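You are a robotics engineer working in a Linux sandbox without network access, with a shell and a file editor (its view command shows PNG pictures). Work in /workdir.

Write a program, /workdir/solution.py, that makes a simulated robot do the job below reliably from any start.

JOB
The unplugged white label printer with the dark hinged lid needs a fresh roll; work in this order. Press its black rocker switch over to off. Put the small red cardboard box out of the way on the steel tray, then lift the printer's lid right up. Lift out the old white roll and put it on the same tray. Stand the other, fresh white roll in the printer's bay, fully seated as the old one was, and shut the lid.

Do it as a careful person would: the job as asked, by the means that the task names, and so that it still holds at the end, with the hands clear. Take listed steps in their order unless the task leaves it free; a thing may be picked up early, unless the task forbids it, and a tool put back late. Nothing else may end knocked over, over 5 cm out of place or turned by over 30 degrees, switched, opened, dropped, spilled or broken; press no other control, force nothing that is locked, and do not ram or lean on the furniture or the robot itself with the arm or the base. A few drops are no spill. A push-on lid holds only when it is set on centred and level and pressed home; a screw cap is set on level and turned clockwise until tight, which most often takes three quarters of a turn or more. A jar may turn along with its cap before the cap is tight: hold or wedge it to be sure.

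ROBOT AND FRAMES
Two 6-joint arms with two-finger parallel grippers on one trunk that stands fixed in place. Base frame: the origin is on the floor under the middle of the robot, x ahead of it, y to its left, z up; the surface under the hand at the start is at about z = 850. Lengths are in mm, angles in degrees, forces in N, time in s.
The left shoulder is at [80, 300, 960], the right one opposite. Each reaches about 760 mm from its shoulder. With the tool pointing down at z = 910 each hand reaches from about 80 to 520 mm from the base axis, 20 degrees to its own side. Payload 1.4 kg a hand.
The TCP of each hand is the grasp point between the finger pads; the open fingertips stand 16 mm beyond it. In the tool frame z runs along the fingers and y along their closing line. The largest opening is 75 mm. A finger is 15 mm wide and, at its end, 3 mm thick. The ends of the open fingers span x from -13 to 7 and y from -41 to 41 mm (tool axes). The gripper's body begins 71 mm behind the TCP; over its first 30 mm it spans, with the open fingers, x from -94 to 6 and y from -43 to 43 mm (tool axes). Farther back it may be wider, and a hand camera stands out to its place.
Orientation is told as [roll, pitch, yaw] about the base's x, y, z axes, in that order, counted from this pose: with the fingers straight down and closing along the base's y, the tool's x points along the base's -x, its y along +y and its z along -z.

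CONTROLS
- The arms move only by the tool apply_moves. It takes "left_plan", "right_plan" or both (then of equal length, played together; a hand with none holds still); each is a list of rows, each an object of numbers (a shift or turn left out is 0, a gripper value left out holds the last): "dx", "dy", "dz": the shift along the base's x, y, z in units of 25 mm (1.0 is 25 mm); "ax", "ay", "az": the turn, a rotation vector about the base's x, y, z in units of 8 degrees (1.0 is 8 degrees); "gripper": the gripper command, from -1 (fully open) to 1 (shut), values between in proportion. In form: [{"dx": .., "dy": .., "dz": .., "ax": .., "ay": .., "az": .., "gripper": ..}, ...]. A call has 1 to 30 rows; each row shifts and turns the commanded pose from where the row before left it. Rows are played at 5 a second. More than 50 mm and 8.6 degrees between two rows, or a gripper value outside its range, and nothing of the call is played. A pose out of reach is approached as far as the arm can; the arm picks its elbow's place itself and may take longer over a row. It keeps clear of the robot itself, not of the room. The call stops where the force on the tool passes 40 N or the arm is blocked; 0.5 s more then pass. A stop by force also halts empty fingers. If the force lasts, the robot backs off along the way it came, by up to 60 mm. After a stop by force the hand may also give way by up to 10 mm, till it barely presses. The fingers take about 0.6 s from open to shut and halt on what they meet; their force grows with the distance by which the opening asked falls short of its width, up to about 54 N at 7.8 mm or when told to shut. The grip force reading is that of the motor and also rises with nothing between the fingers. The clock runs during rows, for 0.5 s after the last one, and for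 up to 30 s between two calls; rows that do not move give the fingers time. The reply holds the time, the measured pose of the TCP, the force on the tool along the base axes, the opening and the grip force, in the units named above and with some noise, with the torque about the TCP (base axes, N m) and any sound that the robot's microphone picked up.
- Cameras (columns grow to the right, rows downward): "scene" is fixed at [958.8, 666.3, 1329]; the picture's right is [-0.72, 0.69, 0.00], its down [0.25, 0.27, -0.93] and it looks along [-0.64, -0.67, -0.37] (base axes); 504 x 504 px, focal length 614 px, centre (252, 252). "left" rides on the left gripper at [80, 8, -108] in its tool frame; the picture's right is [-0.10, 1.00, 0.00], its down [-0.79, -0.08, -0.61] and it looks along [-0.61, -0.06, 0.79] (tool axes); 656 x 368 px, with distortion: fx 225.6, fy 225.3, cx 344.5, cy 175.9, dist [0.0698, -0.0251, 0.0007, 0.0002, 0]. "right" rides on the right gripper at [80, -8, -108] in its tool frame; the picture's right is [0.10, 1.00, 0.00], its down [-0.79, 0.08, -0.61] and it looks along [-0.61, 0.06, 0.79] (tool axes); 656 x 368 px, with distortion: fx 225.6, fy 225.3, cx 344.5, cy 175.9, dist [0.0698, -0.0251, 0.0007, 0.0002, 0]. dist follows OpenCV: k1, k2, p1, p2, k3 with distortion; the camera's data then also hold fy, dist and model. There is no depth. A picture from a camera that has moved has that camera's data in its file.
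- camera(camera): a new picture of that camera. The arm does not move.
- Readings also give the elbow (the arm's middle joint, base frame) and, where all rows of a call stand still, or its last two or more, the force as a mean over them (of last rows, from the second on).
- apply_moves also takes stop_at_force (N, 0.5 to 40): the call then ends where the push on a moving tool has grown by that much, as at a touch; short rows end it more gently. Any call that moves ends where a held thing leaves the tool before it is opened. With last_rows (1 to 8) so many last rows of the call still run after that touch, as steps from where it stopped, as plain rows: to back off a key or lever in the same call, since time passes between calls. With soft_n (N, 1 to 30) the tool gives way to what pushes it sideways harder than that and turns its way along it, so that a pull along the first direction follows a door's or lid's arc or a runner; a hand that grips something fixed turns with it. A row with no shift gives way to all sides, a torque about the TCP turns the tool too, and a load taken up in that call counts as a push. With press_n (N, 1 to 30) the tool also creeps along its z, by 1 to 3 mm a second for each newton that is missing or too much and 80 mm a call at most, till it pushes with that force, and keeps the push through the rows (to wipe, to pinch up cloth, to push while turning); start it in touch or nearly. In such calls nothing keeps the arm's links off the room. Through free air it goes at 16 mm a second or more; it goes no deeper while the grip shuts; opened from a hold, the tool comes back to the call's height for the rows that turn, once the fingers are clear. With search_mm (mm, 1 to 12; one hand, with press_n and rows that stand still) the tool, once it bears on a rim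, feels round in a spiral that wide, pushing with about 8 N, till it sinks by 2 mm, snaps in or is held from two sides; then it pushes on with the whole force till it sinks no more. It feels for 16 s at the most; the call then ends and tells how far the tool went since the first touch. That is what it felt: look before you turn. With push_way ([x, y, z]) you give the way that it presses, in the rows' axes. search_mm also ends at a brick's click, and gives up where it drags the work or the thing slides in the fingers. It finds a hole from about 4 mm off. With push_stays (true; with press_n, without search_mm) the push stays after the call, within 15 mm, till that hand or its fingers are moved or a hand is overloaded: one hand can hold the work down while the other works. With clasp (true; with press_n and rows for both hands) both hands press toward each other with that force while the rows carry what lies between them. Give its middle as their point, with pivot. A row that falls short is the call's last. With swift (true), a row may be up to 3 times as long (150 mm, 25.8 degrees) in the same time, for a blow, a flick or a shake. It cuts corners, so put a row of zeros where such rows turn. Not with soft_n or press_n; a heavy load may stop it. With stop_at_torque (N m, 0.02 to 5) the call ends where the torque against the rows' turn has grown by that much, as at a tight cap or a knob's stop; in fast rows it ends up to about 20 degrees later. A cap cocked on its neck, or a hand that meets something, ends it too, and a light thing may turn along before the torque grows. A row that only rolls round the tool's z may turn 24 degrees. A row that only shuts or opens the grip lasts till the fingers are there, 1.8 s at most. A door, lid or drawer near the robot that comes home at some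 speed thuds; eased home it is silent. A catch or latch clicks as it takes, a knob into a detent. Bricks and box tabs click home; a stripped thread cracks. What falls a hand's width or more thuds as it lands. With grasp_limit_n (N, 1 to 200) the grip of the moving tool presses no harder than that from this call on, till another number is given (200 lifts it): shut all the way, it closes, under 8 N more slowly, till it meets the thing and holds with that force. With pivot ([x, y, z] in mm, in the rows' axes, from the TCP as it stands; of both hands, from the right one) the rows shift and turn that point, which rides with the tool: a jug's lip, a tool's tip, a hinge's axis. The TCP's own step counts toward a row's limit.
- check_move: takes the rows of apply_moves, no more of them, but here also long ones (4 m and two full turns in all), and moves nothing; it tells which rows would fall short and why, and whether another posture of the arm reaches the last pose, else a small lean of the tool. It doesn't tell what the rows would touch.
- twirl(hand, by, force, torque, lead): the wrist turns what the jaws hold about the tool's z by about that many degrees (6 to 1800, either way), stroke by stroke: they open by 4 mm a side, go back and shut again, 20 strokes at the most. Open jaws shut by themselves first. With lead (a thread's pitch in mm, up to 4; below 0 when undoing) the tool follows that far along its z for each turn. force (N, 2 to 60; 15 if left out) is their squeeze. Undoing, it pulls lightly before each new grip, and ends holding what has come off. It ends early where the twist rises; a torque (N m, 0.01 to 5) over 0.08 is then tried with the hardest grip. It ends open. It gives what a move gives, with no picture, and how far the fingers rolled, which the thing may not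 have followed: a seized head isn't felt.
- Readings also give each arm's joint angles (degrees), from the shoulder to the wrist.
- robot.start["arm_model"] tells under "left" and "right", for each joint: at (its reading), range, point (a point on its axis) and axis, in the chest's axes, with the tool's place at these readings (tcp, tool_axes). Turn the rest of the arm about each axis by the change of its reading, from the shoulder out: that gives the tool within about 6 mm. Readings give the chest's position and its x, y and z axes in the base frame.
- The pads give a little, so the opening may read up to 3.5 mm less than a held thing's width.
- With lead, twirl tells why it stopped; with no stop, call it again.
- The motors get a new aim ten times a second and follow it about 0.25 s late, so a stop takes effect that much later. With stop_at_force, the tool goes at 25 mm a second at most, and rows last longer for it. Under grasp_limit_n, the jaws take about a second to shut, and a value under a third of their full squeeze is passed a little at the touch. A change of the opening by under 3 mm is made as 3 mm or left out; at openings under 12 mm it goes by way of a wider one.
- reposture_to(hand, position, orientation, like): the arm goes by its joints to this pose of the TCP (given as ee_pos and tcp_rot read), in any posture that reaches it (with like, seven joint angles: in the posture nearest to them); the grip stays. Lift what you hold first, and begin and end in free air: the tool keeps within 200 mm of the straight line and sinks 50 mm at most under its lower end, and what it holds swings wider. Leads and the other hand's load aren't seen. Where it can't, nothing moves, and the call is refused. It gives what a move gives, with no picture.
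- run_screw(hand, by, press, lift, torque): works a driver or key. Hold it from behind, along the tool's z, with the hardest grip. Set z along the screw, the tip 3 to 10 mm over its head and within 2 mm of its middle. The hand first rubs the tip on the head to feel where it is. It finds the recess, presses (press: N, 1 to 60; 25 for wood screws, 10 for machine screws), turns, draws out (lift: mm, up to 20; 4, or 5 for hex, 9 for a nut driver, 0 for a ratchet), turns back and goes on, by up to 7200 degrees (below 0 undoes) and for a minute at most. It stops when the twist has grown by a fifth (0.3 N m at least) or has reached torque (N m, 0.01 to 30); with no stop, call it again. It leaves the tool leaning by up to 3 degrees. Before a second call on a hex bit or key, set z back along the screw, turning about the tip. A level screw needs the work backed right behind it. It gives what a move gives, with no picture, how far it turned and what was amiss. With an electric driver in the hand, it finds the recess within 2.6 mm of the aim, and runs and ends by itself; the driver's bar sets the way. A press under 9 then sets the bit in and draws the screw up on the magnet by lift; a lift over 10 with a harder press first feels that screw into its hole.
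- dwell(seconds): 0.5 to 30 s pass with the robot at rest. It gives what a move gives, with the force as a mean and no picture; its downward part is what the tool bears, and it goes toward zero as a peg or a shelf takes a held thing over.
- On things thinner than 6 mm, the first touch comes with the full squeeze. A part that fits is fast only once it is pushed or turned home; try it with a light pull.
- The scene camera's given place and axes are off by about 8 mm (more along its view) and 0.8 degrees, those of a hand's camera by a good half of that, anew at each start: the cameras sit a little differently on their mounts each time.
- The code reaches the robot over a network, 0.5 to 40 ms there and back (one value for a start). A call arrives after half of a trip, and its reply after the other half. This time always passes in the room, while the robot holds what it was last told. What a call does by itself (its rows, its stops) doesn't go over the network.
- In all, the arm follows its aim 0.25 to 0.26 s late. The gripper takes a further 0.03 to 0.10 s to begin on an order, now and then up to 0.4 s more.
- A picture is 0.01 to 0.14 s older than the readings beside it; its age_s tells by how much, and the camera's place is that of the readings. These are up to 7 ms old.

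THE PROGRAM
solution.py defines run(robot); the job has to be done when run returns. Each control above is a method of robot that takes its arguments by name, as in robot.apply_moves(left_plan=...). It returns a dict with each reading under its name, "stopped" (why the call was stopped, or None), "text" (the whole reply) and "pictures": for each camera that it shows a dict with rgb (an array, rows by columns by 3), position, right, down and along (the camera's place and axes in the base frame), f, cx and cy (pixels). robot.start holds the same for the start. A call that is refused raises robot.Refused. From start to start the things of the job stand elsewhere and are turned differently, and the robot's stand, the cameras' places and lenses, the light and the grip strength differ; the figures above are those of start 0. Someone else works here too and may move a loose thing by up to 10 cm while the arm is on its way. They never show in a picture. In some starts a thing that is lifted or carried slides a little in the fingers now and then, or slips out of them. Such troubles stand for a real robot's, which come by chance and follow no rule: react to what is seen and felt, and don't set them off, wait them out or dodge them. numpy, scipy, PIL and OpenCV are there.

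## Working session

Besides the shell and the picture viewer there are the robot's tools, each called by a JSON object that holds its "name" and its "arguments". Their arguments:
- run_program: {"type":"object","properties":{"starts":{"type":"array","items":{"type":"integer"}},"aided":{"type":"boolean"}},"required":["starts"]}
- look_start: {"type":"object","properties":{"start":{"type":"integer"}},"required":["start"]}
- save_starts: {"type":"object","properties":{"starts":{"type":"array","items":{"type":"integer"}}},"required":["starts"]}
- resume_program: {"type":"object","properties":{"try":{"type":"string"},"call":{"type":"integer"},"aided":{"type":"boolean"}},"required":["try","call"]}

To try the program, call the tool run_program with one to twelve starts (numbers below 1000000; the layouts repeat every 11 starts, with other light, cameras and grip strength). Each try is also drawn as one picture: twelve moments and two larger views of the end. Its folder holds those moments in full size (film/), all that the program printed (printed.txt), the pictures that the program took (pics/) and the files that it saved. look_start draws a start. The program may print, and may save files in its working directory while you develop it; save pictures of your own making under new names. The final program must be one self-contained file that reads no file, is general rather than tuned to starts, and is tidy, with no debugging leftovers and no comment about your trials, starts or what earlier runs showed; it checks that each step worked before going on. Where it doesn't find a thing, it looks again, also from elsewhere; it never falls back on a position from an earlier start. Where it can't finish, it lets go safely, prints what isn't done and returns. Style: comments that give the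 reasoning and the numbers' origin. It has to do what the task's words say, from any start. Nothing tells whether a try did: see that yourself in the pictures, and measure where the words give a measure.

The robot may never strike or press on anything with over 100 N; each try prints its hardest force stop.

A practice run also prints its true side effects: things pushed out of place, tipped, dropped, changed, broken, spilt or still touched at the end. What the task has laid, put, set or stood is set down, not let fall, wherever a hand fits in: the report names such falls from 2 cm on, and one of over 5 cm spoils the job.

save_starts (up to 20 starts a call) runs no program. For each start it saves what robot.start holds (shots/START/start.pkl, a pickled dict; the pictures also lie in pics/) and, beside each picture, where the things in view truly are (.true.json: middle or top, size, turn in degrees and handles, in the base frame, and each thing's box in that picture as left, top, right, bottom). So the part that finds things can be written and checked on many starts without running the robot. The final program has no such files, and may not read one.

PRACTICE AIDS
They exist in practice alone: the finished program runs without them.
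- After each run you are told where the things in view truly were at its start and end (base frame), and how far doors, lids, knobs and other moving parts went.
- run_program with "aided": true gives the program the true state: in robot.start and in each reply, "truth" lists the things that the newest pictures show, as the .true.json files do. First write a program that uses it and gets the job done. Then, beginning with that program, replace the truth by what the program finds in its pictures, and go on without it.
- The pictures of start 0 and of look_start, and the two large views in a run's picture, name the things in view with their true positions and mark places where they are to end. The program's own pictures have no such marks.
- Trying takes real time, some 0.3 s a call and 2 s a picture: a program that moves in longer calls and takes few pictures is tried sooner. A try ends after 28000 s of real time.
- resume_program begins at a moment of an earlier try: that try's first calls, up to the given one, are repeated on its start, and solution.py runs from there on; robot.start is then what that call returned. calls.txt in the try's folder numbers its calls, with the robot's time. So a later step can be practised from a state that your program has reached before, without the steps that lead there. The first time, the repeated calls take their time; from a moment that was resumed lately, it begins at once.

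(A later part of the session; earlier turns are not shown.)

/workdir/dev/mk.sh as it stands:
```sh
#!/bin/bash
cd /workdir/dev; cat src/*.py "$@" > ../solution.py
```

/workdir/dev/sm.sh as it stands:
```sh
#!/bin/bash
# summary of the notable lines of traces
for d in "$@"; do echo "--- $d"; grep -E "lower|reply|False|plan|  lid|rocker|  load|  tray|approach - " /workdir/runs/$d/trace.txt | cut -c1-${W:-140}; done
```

{"name": "run_program", "arguments": {"starts": [4,5,7,8,9,10]}}

```text
start 4: the program ran to its end; ended at 422 s after 208 calls; force stops 0; side effects: label roll was let fall 3 cm into its place; picture: runs/011_start4/film.png
truly, at the start (base frame, mm): label printer power switch middle [562.0, -227.0, 888.0], turned to 7.0 degrees (shut -7.0, open 7.0); spare parts box middle [543.0, -100.0, 984.0], turned -106.0 degrees; steel tray middle [520.0, 180.0, 862.0], turned 0.0 degrees; label printer lid middle [520.0, -87.0, 959.0], turned to -0.0 degrees (shut 0.0, open 100.0); label roll middle [577.0, -334.0, 873.0], turned 75.0 degrees; label roll bay top [520.0, -85.0, 909.0], turned 0.0 degrees; label printer print key middle [528.0, -233.0, 882.0], slid to -0.0 (shut 0.0, open 3.0); label printer middle [520.0, -140.0, 890.0], turned 0.0 degrees; tablet middle [698.0, 292.0, 857.0], turned 53.0 degrees; tablet middle [698.0, 266.0, 857.0], turned -46.0 degrees; tablet dish middle [705.0, 280.0, 857.0], turned -90.0 degrees; green-capped vial middle [706.0, -344.0, 869.0], turned -105.0 degrees; tablet middle [712.0, 279.0, 857.0], turned 36.0 degrees; crimp-top vial middle [706.0, -228.0, 869.0], turned -90.0 degrees; label drawer middle [674.0, -340.0, 721.0], slid to 0.0 (shut 0.0, open 458.0); crimp-top vial middle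 [706.0, -200.0, 869.0], turned -90.0 degrees
truly, at the end (base frame, mm): label printer power switch middle [562.0, -227.0, 888.0], turned to -7.0 degrees (shut -7.0, open 7.0); spare parts box middle [510.0, 122.0, 861.0], turned -158.0 degrees; steel tray middle [507.0, 178.0, 862.0], turned 2.0 degrees; label printer lid middle [520.0, -2.0, 976.0], turned to 100.0 degrees (shut 0.0, open 100.0); label roll middle [476.0, 168.0, 879.0], turned -83.0 degrees; label roll middle [577.0, -334.0, 873.0], turned 75.0 degrees; label roll bay top [520.0, -85.0, 909.0], turned 0.0 degrees; label printer print key middle [528.0, -233.0, 882.0], slid to -0.0 (shut 0.0, open 3.0); label printer middle [520.0, -140.0, 890.0], turned 0.0 degrees; label printer cord middle [544.0, 9.0, 889.0]; tablet middle [698.0, 292.0, 857.0], turned 53.0 degrees; tablet middle [698.0, 266.0, 857.0], turned -46.0 degrees; tablet dish middle [705.0, 280.0, 857.0], turned -90.0 degrees; tablet middle [712.0, 279.0, 857.0], turned 36.0 degrees; check weight middle [720.0, 410.0, 868.0], turned -90.0 degrees; label printer plug middle [620.0, 10.0, 872.0], turned -89.0 degrees
truly, parts that move: label printer power switch turns from -7 (shut) to 7 (open) degrees: 7 at the start, -7 to 7 on the way, -7 at the end; label printer lid turns from 0 (shut) to 100 (open) degrees: -0 at the start, -0 to 100 on the way, 100 at the end; label printer print key slides from 0 (shut) to 3 (open) mm: -0 at the start, -0 to -0 on the way, -0 at the end; label drawer slides from 0 (shut) to 458 (open) mm: 0 at the start, 0 to 0 on the way, 0 at the end; vial drawer slides from 0 (shut) to 458 (open) mm: 0 at the start, 0 to 0 on the way, 0 at the end
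Stopped: the old roll finds no rest. Not done: put the old roll on the tray; stand the fresh roll in the bay; shut the lid; clear the hands.

start 5: the program ran to its end; ended at 269 s after 148 calls; force stops 0; side effects: none; picture: runs/011_start5/film.png
truly, at the start (base frame, mm): label printer power switch middle [562.0, -227.0, 888.0], turned to 7.0 degrees (shut -7.0, open 7.0); spare parts box middle [520.0, -73.0, 984.0], turned 33.0 degrees; steel tray middle [502.0, 179.0, 862.0], turned 95.0 degrees; label printer lid middle [520.0, -87.0, 959.0], turned to -0.0 degrees (shut 0.0, open 100.0); label roll middle [567.0, -328.0, 873.0], turned -156.0 degrees; label roll bay top [520.0, -85.0, 909.0], turned 0.0 degrees; label printer print key middle [528.0, -233.0, 882.0], slid to -0.0 (shut 0.0, open 3.0); label printer middle [520.0, -140.0, 890.0], turned 0.0 degrees; green-capped vial middle [706.0, -344.0, 869.0], turned -105.0 degrees; green-capped vial middle [706.0, -372.0, 869.0], turned -81.0 degrees; crimp-top vial middle [706.0, -228.0, 869.0], turned -90.0 degrees; label drawer middle [674.0, -340.0, 721.0], slid to 0.0 (shut 0.0, open 458.0); crimp-top vial middle [706.0, -200.0, 869.0], turned -90.0 degrees; crimp-top vial middle [706.0, -172.0, 869.0], turned -90.0 degrees; red vial rack middle [720.0, -400.0, 858.0], turned -90.0 degrees; yellow-capped vial middle [734.0, -344.0, 869.0], turned -92.0 degrees
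truly, at the end (base frame, mm): label printer power switch middle [562.0, -227.0, 888.0], turned to -7.0 degrees (shut -7.0, open 7.0); spare parts box middle [445.0, 140.0, 861.0], turned 46.0 degrees; steel tray middle [502.0, 179.0, 862.0], turned 95.0 degrees; label printer lid middle [520.0, -87.0, 959.0], turned to -0.0 degrees (shut 0.0, open 100.0); label roll middle [581.0, 191.0, 875.0], turned -14.0 degrees; label roll bay top [520.0, -85.0, 909.0], turned 0.0 degrees; label printer print key middle [528.0, -233.0, 882.0], slid to -0.0 (shut 0.0, open 3.0); label printer middle [520.0, -140.0, 890.0], turned 0.0 degrees; label printer cord middle [544.0, 8.0, 890.0]; tablet middle [698.0, 292.0, 857.0], turned 53.0 degrees; green-capped vial middle [706.0, -344.0, 869.0], turned -105.0 degrees; tablet middle [698.0, 266.0, 857.0], turned -46.0 degrees; green-capped vial middle [706.0, -372.0, 869.0], turned -81.0 degrees; crimp-top vial middle [706.0, -228.0, 869.0], turned -90.0 degrees; tablet dish middle [705.0, 280.0, 857.0], turned -90.0 degrees; green-capped vial middle [706.0, -400.0, 869.0], turned -94.0 degrees
truly, parts that move: label printer power switch turns from -7 (shut) to 7 (open) degrees: 7 at the start, -7 to 7 on the way, -7 at the end; label printer lid turns from 0 (shut) to 100 (open) degrees: -0 at the start, -0 to 100 on the way, -0 at the end; label printer print key slides from 0 (shut) to 3 (open) mm: -0 at the start, -0 to -0 on the way, -0 at the end; label drawer slides from 0 (shut) to 458 (open) mm: 0 at the start, 0 to 0 on the way, 0 at the end; vial drawer slides from 0 (shut) to 458 (open) mm: 0 at the start, 0 to 0 on the way, 0 at the end; filter drawer slides from 0 (shut) to 458 (open) mm: 0 at the start, 0 to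 0 on the way, 0 at the end; analytical balance tare button slides from 0 (shut) to 2 (open) mm: -0 at the start, -0 to -0 on the way, -0 at the end
Done: the printer is off and shut, with the fresh roll in it.

start 7: the program ran to its end; ended at 298 s after 161 calls; force stops 0; side effects: none; picture: runs/011_start7/film.png
truly, at the start (base frame, mm): label printer power switch middle [512.0, -127.0, 888.0], turned to 7.0 degrees (shut -7.0, open 7.0); spare parts box middle [485.0, 26.0, 984.0], turned -107.0 degrees; steel tray middle [453.0, 266.0, 862.0], turned 89.0 degrees; label printer lid middle [470.0, 13.0, 959.0], turned to -0.0 degrees (shut 0.0, open 100.0); label roll middle [474.0, 23.0, 932.0], turned 114.0 degrees; label roll middle [538.0, -268.0, 873.0], turned 122.0 degrees; label roll bay top [470.0, 15.0, 909.0], turned 0.0 degrees; label printer print key middle [478.0, -133.0, 882.0], slid to -0.0 (shut 0.0, open 3.0); label printer cord middle [494.0, 108.0, 890.0]; label printer plug middle [570.0, 110.0, 872.0], turned -89.0 degrees; green-capped vial middle [656.0, -300.0, 869.0], turned -94.0 degrees; green-capped vial middle [656.0, -272.0, 869.0], turned -81.0 degrees; green-capped vial middle [656.0, -328.0, 869.0], turned -99.0 degrees; green-capped vial middle [656.0, -244.0, 869.0], turned -105.0 degrees; tablet dish middle [655.0, 380.0, 857.0], turned -90.0 degrees; red vial rack middle [670.0, -300.0, 858.0], turned -90.0 degrees
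truly, at the end (base frame, mm): label printer power switch middle [512.0, -127.0, 888.0], turned to -7.0 degrees (shut -7.0, open 7.0); spare parts box middle [382.0, 233.0, 861.0], turned -100.0 degrees; steel tray middle [453.0, 265.0, 862.0], turned 89.0 degrees; label printer lid middle [470.0, 13.0, 959.0], turned to -0.0 degrees (shut 0.0, open 100.0); label roll middle [521.0, 299.0, 875.0], turned 84.0 degrees; label roll bay top [470.0, 15.0, 909.0], turned 0.0 degrees; label printer print key middle [478.0, -133.0, 882.0], slid to -0.0 (shut 0.0, open 3.0); label printer cord middle [494.0, 108.0, 890.0]; label printer plug middle [570.0, 110.0, 872.0], turned -89.0 degrees; label printer middle [470.0, -40.0, 890.0], turned 0.0 degrees; green-capped vial middle [656.0, -300.0, 869.0], turned -94.0 degrees; green-capped vial middle [656.0, -328.0, 869.0], turned -99.0 degrees; green-capped vial middle [656.0, -272.0, 869.0], turned -81.0 degrees; yellow-capped vial middle [656.0, -356.0, 869.0], turned -86.0 degrees; green-capped vial middle [656.0, -244.0, 869.0], turned -105.0 degrees; tablet dish middle [655.0, 380.0, 857.0], turned -90.0 degrees
truly, parts that move: label printer power switch turns from -7 (shut) to 7 (open) degrees: 7 at the start, -7 to 7 on the way, -7 at the end; label printer lid turns from 0 (shut) to 100 (open) degrees: -0 at the start, -0 to 100 on the way, -0 at the end; label printer print key slides from 0 (shut) to 3 (open) mm: -0 at the start, -0 to -0 on the way, -0 at the end; vial drawer slides from 0 (shut) to 458 (open) mm: 0 at the start, 0 to 0 on the way, 0 at the end; analytical balance tare button slides from 0 (shut) to 2 (open) mm: -0 at the start, -0 to -0 on the way, -0 at the end; filter drawer slides from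 0 (shut) to 458 (open) mm: 0 at the start, 0 to 0 on the way, 0 at the end
Done: the printer is off and shut, with the fresh roll in it.

start 8: the program ran to its end; ended at 356 s after 206 calls; force stops 0; side effects: none; picture: runs/011_start8/film.png
truly, at the start (base frame, mm): label printer power switch middle [512.0, -127.0, 888.0], turned to 7.0 degrees (shut -7.0, open 7.0); spare parts box middle [454.0, 10.0, 984.0], turned -114.0 degrees; steel tray middle [482.0, 298.0, 862.0], turned -166.0 degrees; label printer lid middle [470.0, 13.0, 959.0], turned to -0.0 degrees (shut 0.0, open 100.0); label roll middle [555.0, -195.0, 873.0], turned -86.0 degrees; label roll bay top [470.0, 15.0, 909.0], turned 0.0 degrees; label printer print key middle [478.0, -133.0, 882.0], slid to -0.0 (shut 0.0, open 3.0); green-capped vial middle [656.0, -244.0, 869.0], turned -105.0 degrees; label printer cord middle [494.0, 108.0, 890.0]; red vial rack middle [670.0, -300.0, 858.0], turned -90.0 degrees; label printer middle [470.0, -40.0, 890.0], turned 0.0 degrees; label drawer middle [624.0, -240.0, 721.0], slid to 0.0 (shut 0.0, open 458.0); white-capped microtube middle [656.0, -478.0, 873.0], turned -103.0 degrees; crimp-top vial middle [656.0, -128.0, 869.0], turned -90.0 degrees; label printer plug middle [570.0, 110.0, 872.0], turned -89.0 degrees; white-capped microtube middle [656.0, -506.0, 873.0], turned -87.0 degrees
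truly, at the end (base frame, mm): label printer power switch middle [512.0, -127.0, 888.0], turned to -7.0 degrees (shut -7.0, open 7.0); spare parts box middle [491.0, 255.0, 861.0], turned 175.0 degrees; steel tray middle [482.0, 298.0, 862.0], turned -167.0 degrees; label printer lid middle [470.0, 13.0, 959.0], turned to -0.0 degrees (shut 0.0, open 100.0); label roll middle [434.0, 336.0, 875.0], turned -134.0 degrees; label roll bay top [470.0, 15.0, 909.0], turned 0.0 degrees; label printer print key middle [478.0, -133.0, 882.0], slid to -0.0 (shut 0.0, open 3.0); label printer cord middle [494.0, 108.0, 890.0]; label printer plug middle [570.0, 110.0, 872.0], turned -89.0 degrees; label printer middle [470.0, -40.0, 890.0], turned 0.0 degrees; green-capped vial middle [656.0, -300.0, 869.0], turned -94.0 degrees; green-capped vial middle [656.0, -328.0, 869.0], turned -99.0 degrees; green-capped vial middle [656.0, -272.0, 869.0], turned -81.0 degrees; tablet middle [648.0, 366.0, 857.0], turned -46.0 degrees; yellow-capped vial middle [656.0, -356.0, 869.0], turned -86.0 degrees; green-capped vial middle [656.0, -244.0, 869.0], turned -105.0 degrees
truly, parts that move: label printer power switch turns from -7 (shut) to 7 (open) degrees: 7 at the start, -7 to 7 on the way, -7 at the end; label printer lid turns from 0 (shut) to 100 (open) degrees: -0 at the start, -0 to 100 on the way, -0 at the end; label printer print key slides from 0 (shut) to 3 (open) mm: -0 at the start, -0 to -0 on the way, -0 at the end; label drawer slides from 0 (shut) to 458 (open) mm: 0 at the start, 0 to 0 on the way, 0 at the end; vial drawer slides from 0 (shut) to 458 (open) mm: 0 at the start, 0 to 0 on the way, 0 at the end
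Stopped: the lid did not follow. Not done: shut the lid; clear the hands.

start 9: the program ran to its end; ended at 321 s after 169 calls; force stops 0; side effects: none; picture: runs/011_start9/film.png
truly, at the start (base frame, mm): label printer power switch middle [562.0, -177.0, 888.0], turned to 7.0 degrees (shut -7.0, open 7.0); spare parts box middle [542.0, -30.0, 984.0], turned -71.0 degrees; steel tray middle [520.0, 230.0, 862.0], turned 0.0 degrees; label printer lid middle [520.0, -37.0, 959.0], turned to -0.0 degrees (shut 0.0, open 100.0); label roll middle [615.0, -343.0, 873.0], turned 175.0 degrees; label roll bay top [520.0, -35.0, 909.0], turned 0.0 degrees; label printer print key middle [528.0, -183.0, 882.0], slid to -0.0 (shut 0.0, open 3.0); label printer middle [520.0, -90.0, 890.0], turned 0.0 degrees; label printer cord middle [544.0, 59.0, 889.0]; green-capped vial middle [706.0, -294.0, 869.0], turned -105.0 degrees; tablet dish middle [705.0, 330.0, 857.0], turned -90.0 degrees; green-capped vial middle [706.0, -322.0, 869.0], turned -81.0 degrees; green-capped vial middle [706.0, -350.0, 869.0], turned -94.0 degrees; green-capped vial middle [706.0, -378.0, 869.0], turned -99.0 degrees; label drawer middle [674.0, -290.0, 721.0], slid to 0.0 (shut 0.0, open 458.0); vial drawer middle [674.0, 270.0, 721.0], slid to 0.0 (shut 0.0, open 458.0)
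truly, at the end (base frame, mm): label printer power switch middle [562.0, -177.0, 888.0], turned to -7.0 degrees (shut -7.0, open 7.0); spare parts box middle [516.0, 308.0, 861.0], turned 0.0 degrees; steel tray middle [520.0, 230.0, 862.0], turned 0.0 degrees; label printer lid middle [520.0, -37.0, 959.0], turned to -0.0 degrees (shut 0.0, open 100.0); label roll middle [481.0, 156.0, 875.0], turned -95.0 degrees; label roll bay top [520.0, -35.0, 909.0], turned 0.0 degrees; label printer print key middle [528.0, -183.0, 882.0], slid to -0.0 (shut 0.0, open 3.0); label printer middle [520.0, -90.0, 890.0], turned 0.0 degrees; label printer cord middle [544.0, 59.0, 889.0]; green-capped vial middle [706.0, -294.0, 869.0], turned -105.0 degrees; green-capped vial middle [706.0, -322.0, 869.0], turned -81.0 degrees; green-capped vial middle [706.0, -350.0, 869.0], turned -94.0 degrees; tablet middle [698.0, 316.0, 857.0], turned -46.0 degrees; green-capped vial middle [706.0, -378.0, 869.0], turned -99.0 degrees; label printer plug middle [620.0, 60.0, 872.0], turned -89.0 degrees; tablet dish middle [705.0, 330.0, 857.0], turned -90.0 degrees
truly, parts that move: label printer power switch turns from -7 (shut) to 7 (open) degrees: 7 at the start, -7 to 7 on the way, -7 at the end; label printer lid turns from 0 (shut) to 100 (open) degrees: -0 at the start, -0 to 100 on the way, -0 at the end; label printer print key slides from 0 (shut) to 3 (open) mm: -0 at the start, -0 to -0 on the way, -0 at the end; label drawer slides from 0 (shut) to 458 (open) mm: 0 at the start, 0 to 0 on the way, 0 at the end; vial drawer slides from 0 (shut) to 458 (open) mm: 0 at the start, 0 to 0 on the way, 0 at the end; filter drawer slides from 0 (shut) to 458 (open) mm: 0 at the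 start, 0 to 0 on the way, 0 at the end
Done: the printer is off and shut, with the fresh roll in it.

start 10: the program ran to its end; ended at 445 s after 214 calls; force stops 0; side effects: none; picture: runs/011_start10/film.png
truly, at the start (base frame, mm): label printer power switch middle [562.0, -127.0, 888.0], turned to 7.0 degrees (shut -7.0, open 7.0); spare parts box middle [530.0, 16.0, 984.0], turned 82.0 degrees; steel tray middle [482.0, 305.0, 862.0], turned 1.0 degrees; label printer lid middle [520.0, 13.0, 959.0], turned to -0.0 degrees (shut 0.0, open 100.0); label roll middle [513.0, 19.0, 932.0], turned 139.0 degrees; label roll middle [637.0, -174.0, 873.0], turned 178.0 degrees; label roll bay top [520.0, 15.0, 909.0], turned 0.0 degrees; label printer print key middle [528.0, -133.0, 882.0], slid to -0.0 (shut 0.0, open 3.0); label printer middle [520.0, -40.0, 890.0], turned 0.0 degrees; label printer cord middle [544.0, 108.0, 890.0]; green-capped vial middle [706.0, -328.0, 869.0], turned -99.0 degrees; yellow-capped vial middle [706.0, -356.0, 869.0], turned -86.0 degrees; red vial rack middle [720.0, -300.0, 858.0], turned -90.0 degrees; label drawer middle [674.0, -240.0, 721.0], slid to 0.0 (shut 0.0, open 458.0); crimp-top vial middle [706.0, -128.0, 869.0], turned -90.0 degrees; white-capped microtube middle [706.0, -478.0, 873.0], turned -103.0 degrees
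truly, at the end (base frame, mm): label printer power switch middle [562.0, -127.0, 888.0], turned to -7.0 degrees (shut -7.0, open 7.0); spare parts box middle [443.0, 233.0, 861.0], turned -10.0 degrees; steel tray middle [482.0, 305.0, 862.0], turned 1.0 degrees; label printer lid middle [520.0, 13.0, 959.0], turned to -0.0 degrees (shut 0.0, open 100.0); label roll middle [470.0, 350.0, 875.0], turned 129.0 degrees; label roll bay top [520.0, 15.0, 909.0], turned 0.0 degrees; label printer print key middle [528.0, -133.0, 882.0], slid to -0.0 (shut 0.0, open 3.0); label printer cord middle [544.0, 108.0, 890.0]; label printer middle [520.0, -40.0, 890.0], turned 0.0 degrees; label printer plug middle [620.0, 110.0, 872.0], turned -89.0 degrees; green-capped vial middle [706.0, -300.0, 869.0], turned -94.0 degrees; green-capped vial middle [706.0, -328.0, 869.0], turned -99.0 degrees; green-capped vial middle [706.0, -272.0, 869.0], turned -81.0 degrees; yellow-capped vial middle [706.0, -356.0, 869.0], turned -86.0 degrees; green-capped vial middle [706.0, -244.0, 869.0], turned -105.0 degrees; tablet dish middle [705.0, 380.0, 857.0], turned -90.0 degrees
truly, parts that move: label printer power switch turns from -7 (shut) to 7 (open) degrees: 7 at the start, -7 to 7 on the way, -7 at the end; label printer lid turns from 0 (shut) to 100 (open) degrees: -0 at the start, -0 to 100 on the way, -0 at the end; label printer print key slides from 0 (shut) to 3 (open) mm: -0 at the start, -0 to -0 on the way, -0 at the end; label drawer slides from 0 (shut) to 458 (open) mm: 0 at the start, 0 to 0 on the way, 0 at the end; vial drawer slides from 0 (shut) to 458 (open) mm: 0 at the start, 0 to 0 on the way, 0 at the end; filter drawer slides from 0 (shut) to 458 (open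) mm: 0 at the start, 0 to 0 on the way, 0 at the end
Done: the printer is off and shut, with the fresh roll in it.
```

```bash
cd /workdir; awk '/plan old roll/{f=1} f' runs/011_start4/trace.txt | cut -c1-160 | head -60; echo; tail -32 runs/011_start8/trace.txt | cut -c1-130 | head -22;  W=110 dev/sm.sh 011_start10 | grep -v "approach - " | head -40
```

```text
[81] plan old roll right [524.7 -79.3 948.7] h25 t58 r-0 None
[82] travel right [ 414.5 -131.  1033.3] h25 t58 r-0 err [ 1.1 -0.5  3.5] t 149.7
[83] look 23 right approach A [ 0.1 -1.6 -0.3] P [ 517.8 -135.7    0.3] red box [505.8 137.8 856.6] 21 old roll [526.2 -72.7 910. ]
[84] travel right [ 479.3  -94.5 1024. ] h25 t58 r-0 err [-3.1 -0.6 -6.8] t 152.0
[85] look 24 right approach A [ 0.   0.1 -0. ] P [ 517.8 -135.7    0.3] red box [507.9 139.6 855.6] 21 old roll [524.1 -73.8 910.7]
[88] look 25 right approach A [ 0.7  0.4 -0.3] P [ 517.8 -135.8    0.3]
[91] settle right [-1.1 -0.3 -1.2] -> [ 0.5  0.3 -0.2] 91
[91] == approach True
[93] grip right 0 52.9 [-0.1  0.2 -0. ]
[95] settle right [-1.5 -0.3 -5.2] -> [ 1.  -1.1  1.4] 95
[95] == pick True
[97] travel right [474.9 225.7 923.2] h45 t58 r0 err [-78.4  -7.6 135.5] t 175.5
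[98] look 26 right put - [0. 0. 0.] P [ 517.8 -135.8    0.3]
[98]   load 0.66 42 [ 3.3 -1.1 -1.6] [-1.7  2.6  0.1]
[106] settle right [-73.3  -7.4 134.4] -> [-70.5 -13.1 119. ] 106
[107] look 27 right put - [0. 0. 0.] P [ 517.8 -135.8    0.3]
[107]   load 0.53 38 [ 1.3 -1.8 -1. ] [-0.7  1.8 -0. ]
[116] settle right [-70.5 -13.1 119. ] -> [-54.  -11.6 112. ] 116
[118]      step [-52.3 -11.6 115.2] [-0.1 -0.7  2.7]
[119]   reply right None ['right hand out of reach, approached as far as the arm can: row 14 (row 14: the arm is stretched; short by 6.0 mm and 0.0 degrees)'] w
[119]      step [-76.5 -17.5  98.2] [-3.6 -3.1 -1.7]
[120]   reply right None ['right hand out of reach, approached as far as the arm can: row 1 (row 1: the arm is stretched; short by 35.0 mm and 0.0 degrees)'] w 
[120] lower right 133.2 [-79.  -17.5 239.4] [-1.4 -3.9 -2. ]
[123] travel right [469.8 225.5 924.4] h45 t61 r-1 err [-11.2 -15.7   8.4] t 249.5
[124] look 28 right put - [0. 0. 0.] P [ 517.8 -135.8    0.3] red box [516.1 145.5 857.2] 20
[124]   load 0.6 48 [ 1.1  4.2 -1.3] [ 7.2 -7.2 -0. ]
[128] settle right [-15.5 -16.8   5.7] -> [-19.6 -19.8   8.2] 128
[129] look 29 right put - [0. 0. 0.] P [ 517.8 -135.8    0.3] red box [511.5 143.5 856.8] 20
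[129]   load 0.67 54 [-0.6 -0.1  0. ] [-0.4 -0.3 -0. ]
[133] settle right [-20.5 -19.6   8.2] -> [-16.2 -22.   10.2] 133
[134]      step [-17.7 -18.9   9.7] [-4.9 -6.1 -1.7]
[135]      step [-16.9 -21.5   9.3] [-6.  -7.3 -2.4]
[136] lower right 27.7 [-30.1 -39.1  40.2] [ 5.1  5.8 -1.5]
[138] travel right [474.8 226.5 927.1] h45 t51 r0 err [-17.7 -23.9   9.1] t 282.0
[139] look 30 right put - [0. 0. 0.] P [ 517.8 -135.8    0.3] red box [500.8 140.7 856. ] 22
[139]   load 0.69 56 [-0.1 -0.2 -0. ] [-0.1 -0.  -0. ]
[143] settle right [-17.9 -24.    9.1] -> [-17.8 -22.1   8.9] 143
[144] look 31 right put - [0. 0. 0.] P [ 517.8 -135.8    0.3] red box [501.  141.7 856.1] 22
[144]   load 0.67 54 [ 0.2  0.1 -0. ] [-0.  -0.1 -0. ]
[148] settle right [-17.8 -21.9   8.9] -> [-18.6 -19.7   7.7] 148
[149]      step [-16.2 -21.4   9.7] [-4.4 -5.7 -1.3]
[150]      step [-16.2 -21.2   9.1] [1.6 1.3 0.4]
[151] lower right 27.7 [-30.  -37.9  40.4] [5.7 6.3 0. ]
[153] travel right [474.9 226.4 927.1] h46 t51 r0 err [-18.4 -22.4  12.2] t 314.0
[154] look 32 right put - [0. 0. 0.] P [ 517.8 -135.8    0.3] red box [499.8 141.6 855.9] 22
[154]   load 0.62 51 [ 2.4  2.4 -7.7] [-1.4  1.1  0.1]
[158] settle right [-14.7 -18.5   4.9] -> [-16.  -19.    7.3] 158
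[159] look 33 right put - [0. 0. 0.] P [ 517.8 -135.8    0.3] red box [500.1 141.3 855.9] 22
[159]   load 0.61 50 [-0.8 -0.7  0.2] [-0.4  0.5  0. ]
[163] settle right [-16.4 -19.4   7.5] -> [-15.1 -19.4  10.3] 163
[164]      step [-15.1 -20.5   8.1] [-3.6 -5.2  0.5]
[165]      step [-15.3 -18.4  10.4] [-2.7 -4.7 -0.8]
[166]      step [-16.2 -18.6   9.1] [-1.8 -1.   0.4]
[167] lower right 20.4 [-28.3 -33.6  32.5] [-0.5 -0.2 -3.1]
[169] travel right [471.6 222.9 934.2] h46 t53 r1 err [-13.7 -17.7   7.9] t 346.0
[170] look 34 right put - [0. 0. 0.] P [ 517.8 -135.8    0.3] red box [500.2 141.8 857.5] 22
[170]   load 0.68 57 [-2.8 -1.9 -2.8] [0.1 0.4 0.2]
[174] settle right [-16.1 -19.7   5. ] -> [-16.5 -19.8   8. ] 174
[175] look 35 right put - [0. 0. 0.] P [ 517.8 -135.8    0.3] red box [499.1 139.6 857.3] 22
[175]   load 0.69 60 [-0.6 -0.5 -0.1] [-0.6  0.7  0.1]

[177] look 40 left swing_lid A [-0.4 -0.5  0.3] P [472.1 -37.9   0.4]
[177]   lid 50.0 0.25
[178] travel left [403.4 -60.4 966.3] h20 t75 r90 err [ 1.5  0.2 -6.5] t 318.2
[179] look 41 left approach A [-0.4  0.  -0.9] P [472.1 -37.9   0.4]
[179]   lid 2.0 0.44
[182] look 42 left approach A [-0.2 -0.2 -0.2] P [472.1 -37.9   0.4]
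[182]   lid 1.0 0.37
[187] settle left [-0.9 -0.7  3.7] -> [ 0.5 -0.1 -0.5] 187
[187] == approach True
[188] grip left 14.0 13.4 [-1.   1.9 -0.6]
[190] look 43 left swing_lid A [0.7 0.6 0.3] P [472.1 -37.9   0.4]
[192] look 44 left swing_lid A [-0.1 -0.2  0.3] P [472.1 -37.9   0.4]
[195] grip left 28.0 28.4 [-1.   1.3  0.6]
[197] look 45 left swing_lid A [0.  0.2 0.1] P [472.1 -37.9   0.4]
[197]   lid 51.0 0.24
[198] travel left [403.4 -60.4 966.3] h20 t75 r90 err [-0.2 -0.1 -0.3] t 342.1
[199] look 46 left approach A [-0.  -0.1  0.3] P [472.1 -37.9   0.4]
[199]   lid 47.0 0.25
[199] == approach False
[200] travel left [403.4 -60.4 966.3] h20 t75 r90 err [-0.7  1.   0.3] t 344.0
[201] look 47 left approach A [-0.1 -0.  -0.1] P [472.1 -37.9   0.4]
[201]   lid 51.0 0.28
--- 011_start10
[7]   tray 1.25 [476. 308. 850.] 0
[20]   reply right None ['heard: click'] w 0.0 F [ 3.  -1.3  3.4] [ 567.7 -127.2  910.2] h60 t45 r45
[22]   rocker -6.563869779624899
[24] plan red box right [536.5  20.8 990.7] h81 t66 r-0 0
[28] == approach False
[28] == pick False
[30] plan red box right [528.9  11.8 993.4] h81 t66 r-0 0
[34] == approach False
[34] == pick False
[34] plan red box right [538.1  44.9 990.9] h75 t62 r0 0
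[36] == approach False
[36] == pick False
[36] plan red box left [538.4  49.1 992.5] h1 t42 r0 None
[39] == approach False
[39] == pick False
[39] plan red box right [529.9  14.4 992.5] h84 t66 r-0 0
[42] == approach False
[42] == pick False
[44] plan red box right [529.9  14.4 992.5] h84 t66 r-0 0
[46] == approach False
[46] == pick False
[48] plan red box right [529.9  14.4 992.5] h84 t66 r-0 0
[50] == approach False
[50] == pick False
[52] plan red box right [529.9  14.4 992.5] h84 t66 r-0 0
[67]   load 0.89 35 [ 0.2  1.1 -0.7] [-0.1 -0.7 -0.2]
[76] lower right 6.1 [2.6 0.4 6.4] [-0.5  0.  -0.2]
[79] plan red box left [546.5  22.3 991.6] h0 t46 r-0 None
[82] == approach False
[82] == pick False
[82] plan red box left [511.6  21.4 995.1] h1 t46 r0 None
[93]   load 0.98 46 [ 1.  -0.6  1. ] [-0.4 -1.2  0.1]
[105] lower left 0.2 [1.9 0.3 1.5] [ 0.1  0.5 -0.5]
[110]   lid 1.0 0.68
[113]   lid 1.0 0.54
[126]   lid 100.0 0.87
[128] plan old roll left [513.2  19.4 949.8] h16 t50 r-0 None
[144]   load 0.74 53 [ 2.9 -0.9  0.2] [-0.2  0.2  0. ]
[154] lower left 0.2 [1.2 0.1 0.9] [ 0.5  0.7 -1. ]
```

```bash
cd /workdir && cat mk.sh && wc -l dev/src/*.py dev/dbg.py && cat dev/src/00*.py dev/src/10_geom.py dev/src/20_shapes.py 2>/dev/null
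```

```text
cat: mk.sh: No such file or directory
```

```bash
cd /workdir && cat dev/src/30_view.py dev/src/40_arm.py
```

```text
# ---------------------------------------------------------------------------
# Seeing: outlines of known shapes are fitted to the edges of a picture.
# ---------------------------------------------------------------------------
# Each tint is a mix of R, G and B, scaled so that a clear edge of that kind
# has a slope of 1 a pixel or more under the room's yellow light.
TINTS = {"dark": np.array([-0.5, -0.5, 0]) / 9, "white": np.array([1, -0.72, 0.15]) / 4.5,
         "blue": np.array([-1, 0, 1]) / 7, "red": np.array([1, -1.5, 0]) / 9,
         "core": np.array([0, -0.6, -0.4]) / 7, "paper": np.array([1, -0.88, 0.1]) / 2.8}


class View:
    """A picture and the pose of its camera (x right, y down, z along)."""

    def __init__(self, picture):
        self.rgb = picture["rgb"].astype(np.float32)
        self.focal = np.array([picture["f"], picture.get("fy", picture["f"])])
        self.centre = np.array([picture["cx"], picture["cy"]]) - 0.5   # pixel centres are whole numbers here
        self.dist = np.array(picture.get("dist", np.zeros(5)), float)
        axes = np.array([picture["right"], picture["down"], picture["along"]]).T
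        self.given = pose(Rotation.from_matrix(axes).as_matrix(), picture["position"])
        self.pose = self.given
        self.open = np.ones(self.rgb.shape[:2], np.uint8)   # 0 where the own gripper is
        self.others = []                                    # solids that may stand in the way
        self._channels = {}

    def channel(self, tint, blur=0.7):
        if (tint, blur) not in self._channels:
            mixed = self.rgb @ TINTS[tint].astype(np.float32)
            self._channels[tint, blur] = cv2.GaussianBlur(mixed, (0, 0), blur)
        return self._channels[tint, blur]

    def project(self, points):
        """Pixels of points; far outside the picture for what the lens cannot
        see (its polynomial folds back beyond a radius of 1.9)."""
        p = (points - self.pose[:3, 3]) @ self.pose[:3, :3]
        xy = p[..., :2] / np.maximum(p[..., 2:], 1e-3)
        x, y = xy[..., 0], xy[..., 1]
        r2 = np.minimum(x * x + y * y, 3.6)
        k1, k2, p1, p2, k3 = self.dist
        gain = 1 + r2 * (k1 + r2 * (k2 + r2 * k3))
        skew = np.stack([2 * p1 * x * y + p2 * (r2 + 2 * x * x), p1 * (r2 + 2 * y * y) + 2 * p2 * x * y], -1)
        return np.clip((xy * gain[..., None] + skew * (r2 < 3.6)[..., None]) * self.focal + self.centre, -3e3, 3e3)

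    def rays(self, pixels):
        matrix = np.array([[self.focal[0], 0, self.centre[0]], [0, self.focal[1], self.centre[1]], [0, 0, 1]])
        xy = cv2.undistortPoints(np.array(pixels, float).reshape(-1, 1, 2), matrix, self.dist)[:, 0]
        return unit(np.c_[xy, np.ones(len(xy))]) @ self.pose[:3, :3].T

    def cover(self, solids):
        """Masks what the solids hide, with 2 pixels to spare."""
        for solid in solids:
            rim = solid.outline(at(self.pose), 0.03)[:, :3]
            pixels = self.project(np.r_[rim, solid.corners])
            hull = cv2.convexHull(np.rint(pixels).astype(np.int32))
            cv2.fillConvexPoly(self.open, hull, 0)
            cv2.polylines(self.open, [hull], True, 0, 4)

    def on_level(self, pixels, z):
        """Where the pixels' rays meet the height z (10 m off if they never do)."""
        rays, eye = self.rays(pixels), at(self.pose)
        reach = (z - eye[2]) / np.where(abs(rays[:, 2]) < 1e-6, 1e-6, rays[:, 2])
        return eye + rays * np.where(reach > 0, np.minimum(reach, 1e4), 1e4)[:, None]

    def shows(self, pixels):
        h, w = self.open.shape
        u, v = np.rint(pixels).astype(int).T
        inside = (u > 2) & (u < w - 3) & (v > 2) & (v < h - 3)
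        return (inside & (self.open[np.clip(v, 0, h - 1), np.clip(u, 0, w - 1)] > 0)).T

    def sees(self, points):
        seen = self.shows(self.project(points))
        for solid in self.others:
            seen &= ~solid.hides(at(self.pose), points)
        return seen

    def colours(self, points):
        u, v = self.project(points).T
        return np.stack([map_coordinates(self.rgb[..., c], [v, u], order=1, mode="nearest").T for c in range(3)], -1)

    def blobs(self, mask, least):
        """Pixel lists of the mask's patches, the largest first."""
        _, labels, stats, _ = cv2.connectedComponentsWithStats(mask.astype(np.uint8) & self.open)
        areas = stats[:, cv2.CC_STAT_AREA]
        return [np.argwhere(labels == i)[:, ::-1] for i in np.argsort(-areas) if i and areas[i] >= least]


class Outline:
    """The visible edge points of a shape that stands at pose T."""

    def __init__(self, view, shape, T, spacing=3.5):
        eye = at(inv(T), at(view.pose))
        rows, tints = [], []
        for part in shape:
            if part.tint:
                found = part.outline(eye, spacing / view.focal[0])
                for other in shape:
                    if other is not part:
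                        found = found[~other.hides(eye, found[:, :3])]
                rows.append(found)
                tints += [part.tint] * len(found)
        rows = np.vstack(rows)
        points = at(T, rows[:, :3])
        keep = view.sees(points)
        self.view, self.share = view, keep.mean() if len(keep) else 0.0
        self.points, self.tints, rows = points[keep], np.array(tints)[keep], rows[keep]
        self.pixels = view.project(self.points)
        self.along = unit(view.project(self.points + rows[:, 3:6] @ T[:3, :3].T * 0.2) - self.pixels)
        outside = view.project(self.points + rows[:, 6:] @ T[:3, :3].T * 0.2) - self.pixels
        self.normals = self.along[:, ::-1] * (1, -1)
        self.normals *= np.sign((self.normals * outside).sum(1))[:, None]

    def sample(self, pixels, blur):
        """Each point's own channel at pixels[point, ...]."""
        values = np.zeros(pixels.shape[:-1])
        for tint in set(self.tints):
            own = self.tints == tint
            values[own] = map_coordinates(self.view.channel(tint, blur), [pixels[own][..., 1], pixels[own][..., 0]],
                                          order=1, mode="nearest")
        return values

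    def edges(self, reach):
        """Offset (pixels, outward) and strength (0 to 1) of the best edge
        within reach of each point; near edges are preferred."""
        t = np.arange(-reach - 1, reach + 1.1, 0.5)
        line = self.pixels[:, None] + self.normals[:, None] * t[:, None]
        profile = np.mean([self.sample(line + self.along[:, None] * s, 0.7) for s in (-1, 0, 1)], 0)
        slope = (profile[:, :-2] - profile[:, 2:]) * self.view.shows(line[:, 1:-1])
        left, mid, right = slope[:, :-2], slope[:, 1:-1], slope[:, 2:]
        peaks = (mid >= left) & (mid >= right) & (mid > 0)
        best = (peaks * np.sqrt(np.clip(mid, 0, 4)) / (1 + (t[2:-2] / reach) ** 2)).argmax(1)
        pick = np.arange(len(best)), best
        bend = np.minimum(left[pick] - 2 * mid[pick] + right[pick], -1e-6)
        offset = t[2:-2][best] + np.clip(0.25 * (left[pick] - right[pick]) / bend, -0.5, 0.5)
        return offset, np.clip(mid[pick], 0, 1) * peaks[pick]

    def scores(self, motions, blur):
        """How well the outline lies on edges after each of many motions."""
        moved = np.einsum("mij,nj->nmi", motions[:, :3, :3], self.points) + motions[:, :3, 3]
        pixels = self.view.project(moved)
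        step = self.normals[:, None] * blur
        contrast = self.sample(pixels - step, blur) - self.sample(pixels + step, blur)
        return (np.clip(contrast / 2, -0.3, 1) * self.view.shows(pixels)).mean(0)


class Fit:
    """A shape's pose, moved till its outline lies on the picture's edges.

    The pose may turn about `pivot` and shift, along the base's axes, by about
    `sigma` (3 angles, 3 lengths; or their covariance) from `prior`; `moved` is
    what it did. `match` is the share of the visible outline that was found,
    `count` the number of those points and `info` the picture's inverse
    covariance for the six motions."""

    def __init__(self, view, shape, T, sigma, pivot=None, prior=None, reaches=(7, 5, 3, 2, 2)):
        prior = T if prior is None else prior
        local = at(inv(prior), at(prior) if pivot is None else pivot)
        self.pose, self.match, self.count, self.share = T, 0.0, 0, 0.0
        stiffness = inv(sigma if np.ndim(sigma) == 2 else np.diag(np.square(sigma, dtype=float)))
        for reach in reaches:
            line = Outline(view, shape, T)
            if len(line.points) < 8:
                return
            offset, strength = line.edges(reach)
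            centre = at(T, local)
            moves = [np.cross(np.radians(a), line.points - centre) for a in (X, Y, Z)] + [X, Y, Z]
            slopes = np.stack([((view.project(line.points + 0.05 * m) - line.pixels) * line.normals).sum(1) / 0.05
                               for m in moves], 1)
            moved = np.r_[gap(prior, T)[1], centre - at(prior, local)]
            step = np.zeros(6)
            for scale in reach * np.array([0.6, 0.4, 0.3, 0.3]):
                # Neighbouring points err alike, so each counts as 1.5 px of noise.
                weight = strength / (1 + ((offset - slopes @ step) / scale) ** 2) ** 2 / 1.5 ** 2
                self.info = slopes.T @ (slopes * weight[:, None])
                step = np.linalg.solve(self.info + stiffness, slopes.T @ (weight * offset) - stiffness @ moved)
            T = shift(step[3:]) @ about(step[:3], centre) @ T
        found = (abs(offset - slopes @ step) < 1.2) * np.clip(2 * strength - 0.3, 0, 1)
        self.pose, self.match, self.count, self.share = T, found.mean(), found.sum(), line.share
        self.moved = moved + step




# ---------------------------------------------------------------------------
# The arms.
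# ---------------------------------------------------------------------------
# Link lengths as robot.start["arm_model"] gives them: the first axis, the
# shoulder 20 mm out from it, upper arm, forearm (cranked by 13.76 degrees),
# the wrist's link and the TCP as seen from the wrist's middle.
ROOT, SHOULDER, UPPER, FORE, CRANK, WRIST = np.array([60, 300, 960.0]), 20.0, 264.0, 252.25, 13.76, 74.18
TCP = np.array([44.0, 0, 166.1])
LOWEST, HIGHEST = np.array([-148, -88, 2, -88, 2, -118]), np.array([173, 118, 175, 88, 178, 118])
DOWN = np.diag([-1.0, 1, -1])


class Trouble(Exception):
    """A step cannot be finished."""


def aimed(heading, tilt, roll=0.0):
    """The tool's axes when it leans from straight down toward a heading."""
    return turn(Z * heading) @ turn(-Y * tilt) @ DOWN @ turn(Z * roll)


def forward(side, q):
    steps = ((ROOT * (1, side, 1), -side * q[0] * Z), (SHOULDER * X, q[1] * Y), (UPPER * Z, (q[2] - CRANK) * Y),
             (FORE * Z, (q[3] + CRANK) * Y), (WRIST * Z, -side * (q[4] - 90) * X), (0 * Z, -side * q[5] * Z))
    T = np.eye(4)
    for (offset, _), rot in zip(steps, turn([vec for _, vec in steps])):
        T = T @ pose(rot, offset)
    return T @ shift(TCP)


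def inverse(side, T):
    """Joint angles for poses (elbow up), and by how many mm each is in reach."""
    x, z = T[..., :3, 0], T[..., :3, 2]
    wrist = T[..., :3, 3] - T[..., :3, :3] @ TCP - ROOT * (1, side, 1)
    heading = np.arctan2(wrist[..., 1], wrist[..., 0])
    out = np.stack([np.cos(heading), np.sin(heading), 0 * heading], -1)
    lean = np.arcsin(np.clip((z * np.cross(Z, out)).sum(-1), -1, 1))
    pitch = np.arctan2((z * out).sum(-1), z[..., 2]) % (2 * np.pi)
    far = norm(wrist[..., :2], axis=-1) - SHOULDER - WRIST * np.sin(pitch)
    high = wrist[..., 2] - WRIST * np.cos(pitch)
    span = np.hypot(far, high)
    bend = np.arccos(np.clip((span ** 2 - UPPER ** 2 - FORE ** 2) / (2 * UPPER * FORE), -1, 1))
    lift = np.arctan2(far, high) - np.arctan2(FORE * np.sin(bend), UPPER + FORE * np.cos(bend))
    elbow = bend + np.radians(CRANK)
    unrolled = out * np.cos(pitch)[..., None] - Z * np.sin(pitch)[..., None]
    roll = np.arctan2((np.cross(unrolled, x) * z).sum(-1), (unrolled * x).sum(-1))
    q = np.stack([-side * heading, lift, elbow, pitch - lift - elbow, np.pi / 2 + side * lean, -side * roll], -1)
    return np.degrees(q), UPPER + FORE - span


class Arm:
    """One arm, steered by its true pose.

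    Each joint sticks until its aim leads it by about `band` degrees, and its
    load shifts that by `bias`. The lead is added to every aim, and both
    figures are learnt from how far the joint stops short in free air.
    `error` (six joint offsets, a turn and a shift of the stand) leads from the
    readings to the true pose; World keeps it up to date."""

    BACKLASH = 0.14   # the first joint's link trails its motor by this many degrees

    def __init__(self, robot, name):
        self.robot, self.name, self.side = robot, name, 1 if name == "left" else -1
        self.error = np.zeros(12)
        self.motors, self.slack, self.travelled = None, 0.0, 0.0
        self.read(robot.start)
        self.sent, self.way = forward(self.side, self.q), np.zeros(6)
        self.bias, self.band = np.zeros(6), np.array([0.36, 0.57, 0.58, 0.45, 0.35, 0.3])
        self.doubt = np.tile(np.diag([0.5, 0.12]) ** 2, (6, 1, 1))
        self.mount = np.eye(4)              # the camera in the tool's frame
        self.load, self.hold = None, None   # the thing in the hand, and the tool in that thing's frame
        self.home = pose(aimed(0, 15), (350, 300 * self.side, 1030))

    def read(self, reply):
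        motors = np.delete(reply[self.name + "_joint angles"], 2)   # the third reading is a dummy
        if self.motors is not None:
            self.slack = np.clip(self.slack + self.motors[0] - motors[0], -self.BACKLASH, self.BACKLASH)
            self.travelled += norm(motors - self.motors)
        self.motors, self.q = motors, motors + self.slack * np.eye(6)[0]
        self.width = reply[self.name + "_gripper_width"]
        self.force = np.array(reply[self.name + "_contact_force"])
        self.reply = reply

    def stand(self, error):
        return shift(error[9:]) @ about(error[6:9], ROOT * (1, self.side, 1))

    def pose_at(self, q, error=None):
        error = self.error if error is None else error
        return self.stand(error) @ forward(self.side, q + error[:6])

    @property
    def pose(self):
        return self.pose_at(self.q)

    def joints(self, poses):
        return inverse(self.side, inv(self.stand(self.error)) @ poses)[0] - self.error[:6]

    def ease(self, poses):
        """1 for poses well within reach and joint ranges, below 0 for those
        too near the limits for the aim to lead (8 mm, 3 degrees). A twisted
        wrist costs a little."""
        q, spare = inverse(self.side, inv(self.stand(self.error)) @ poses)
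        play = np.minimum(q - self.error[:6] - LOWEST, HIGHEST - q + self.error[:6]).min(-1)
        twist = abs(q[..., 4] - 90) + abs(q[..., 5]) / 2
        return np.minimum(np.minimum((spare - 8) / 25, (play - 3) / 10), 1) * (1 - twist / 1000)

    def send(self, rows, **options):
        """Plays rows; tells whether they ran to their end."""
        for first in range(0, len(rows), 30):
            self.read(self.robot.apply_moves(**{self.name + "_plan": rows[first:first + 30]}, **options))
            if self.reply["stopped"]:
                self.sent, self.way = forward(self.side, self.q), np.zeros(6)
                self.doubt[:, 0, 0] += 0.7 ** 2
                return False
        return True

    def play(self, path, width=None, free=True, **options):
        """Runs through joint angles, one row each."""
        rows, last = [], self.q
        for q in path:
            self.way = np.clip(self.way + (q - last) / 0.04, -1, 1)
            aim = forward(self.side, q + self.bias + self.band * self.way)
            d, w = gap(self.sent, aim)
            parts = int(max(norm(d) / 48, norm(w) / 8.4)) + 1   # a row's limits
            row = dict(zip(("dx", "dy", "dz", "ax", "ay", "az"), map(float, np.r_[d / 25, w / 8] / parts)))
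            rows += [row if width is None else {**row, "gripper": float(1 - 2 * width / OPEN)}] * parts
            self.sent, last = aim, q
        start = self.q
        done = self.send(rows + [{"dx": 0.0}], **options)
        if done and free:
            self.learn(last - self.q, abs(last - start))
        return done

    def learn(self, short, moved):
        """A Kalman step for the bias and band of each joint that was driven."""
        self.doubt[:, 0, 0] += 0.05 ** 2 + 0.03 ** 2 * moved
        for j in np.flatnonzero(abs(self.way) == 1):
            h = np.array([1, self.way[j]])
            gain = self.doubt[j] @ h / (h @ self.doubt[j] @ h + 0.07 ** 2)
            self.bias[j] = np.clip(self.bias[j] + gain[0] * short[j], -3, 3)
            self.band[j] = np.clip(self.band[j] + gain[1] * short[j], 0.1, 1.1)
            self.doubt[j] -= np.outer(gain, h @ self.doubt[j])

    def line(self, goal, step=12.0, **options):
        """Goes straight to a pose, `step` mm a row at most."""
        start = self.pose
        d, w = gap(start, goal)
        path = [blend(start, goal, t) for t in pacing(max(norm(d), 4 * norm(w)), step)]
        return self.play(self.joints(np.array(path)), **options)

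    def settle(self, goal, within=1.2):
        """Takes out what is left of the way to a pose in free air."""
        for _ in range(4):
            if norm(gap(self.pose, goal)[0]) < within:
                break
            self.line(goal, 6)
        return norm(gap(self.pose, goal)[0])

    def relax(self):
        """Takes the lead off the aim, so that the hand neither presses nor creeps."""
        self.way[:] = 0
        self.play([self.q], free=False)

    def lower(self, goal):
        """Steps down till the hand stays behind its aim, as it does on meeting
        something (1 mm is about 1 N), and tells how far over the goal that was.
        Pressing makes the soft arm skid outward, so it is then drawn back."""
        for height in (18, 10, 5, 2, -1, -4, -7, -10, -13, -16, -19):
            moved = self.line(shift(height * Z) @ goal, 5, free=False)
            above = at(self.pose)[2] - at(goal)[2]
            if not moved or above - height > 2.5 + np.clip(above, 0, 6):
                break
        self.line(shift((above - 0.5) * Z) @ goal, 4, free=False)
        self.relax()
        return above

    def grip(self, width, **options):
        return self.send([{"gripper": float(1 - 2 * width / OPEN)}], **options)


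def pacing(length, step):
    """Shares of a way for rows that start and end gently."""
    rows = int(np.ceil(length / step * np.pi / 2)) or 1
    return (1 - np.cos(np.pi * np.arange(1, rows + 1) / rows)) / 2
```

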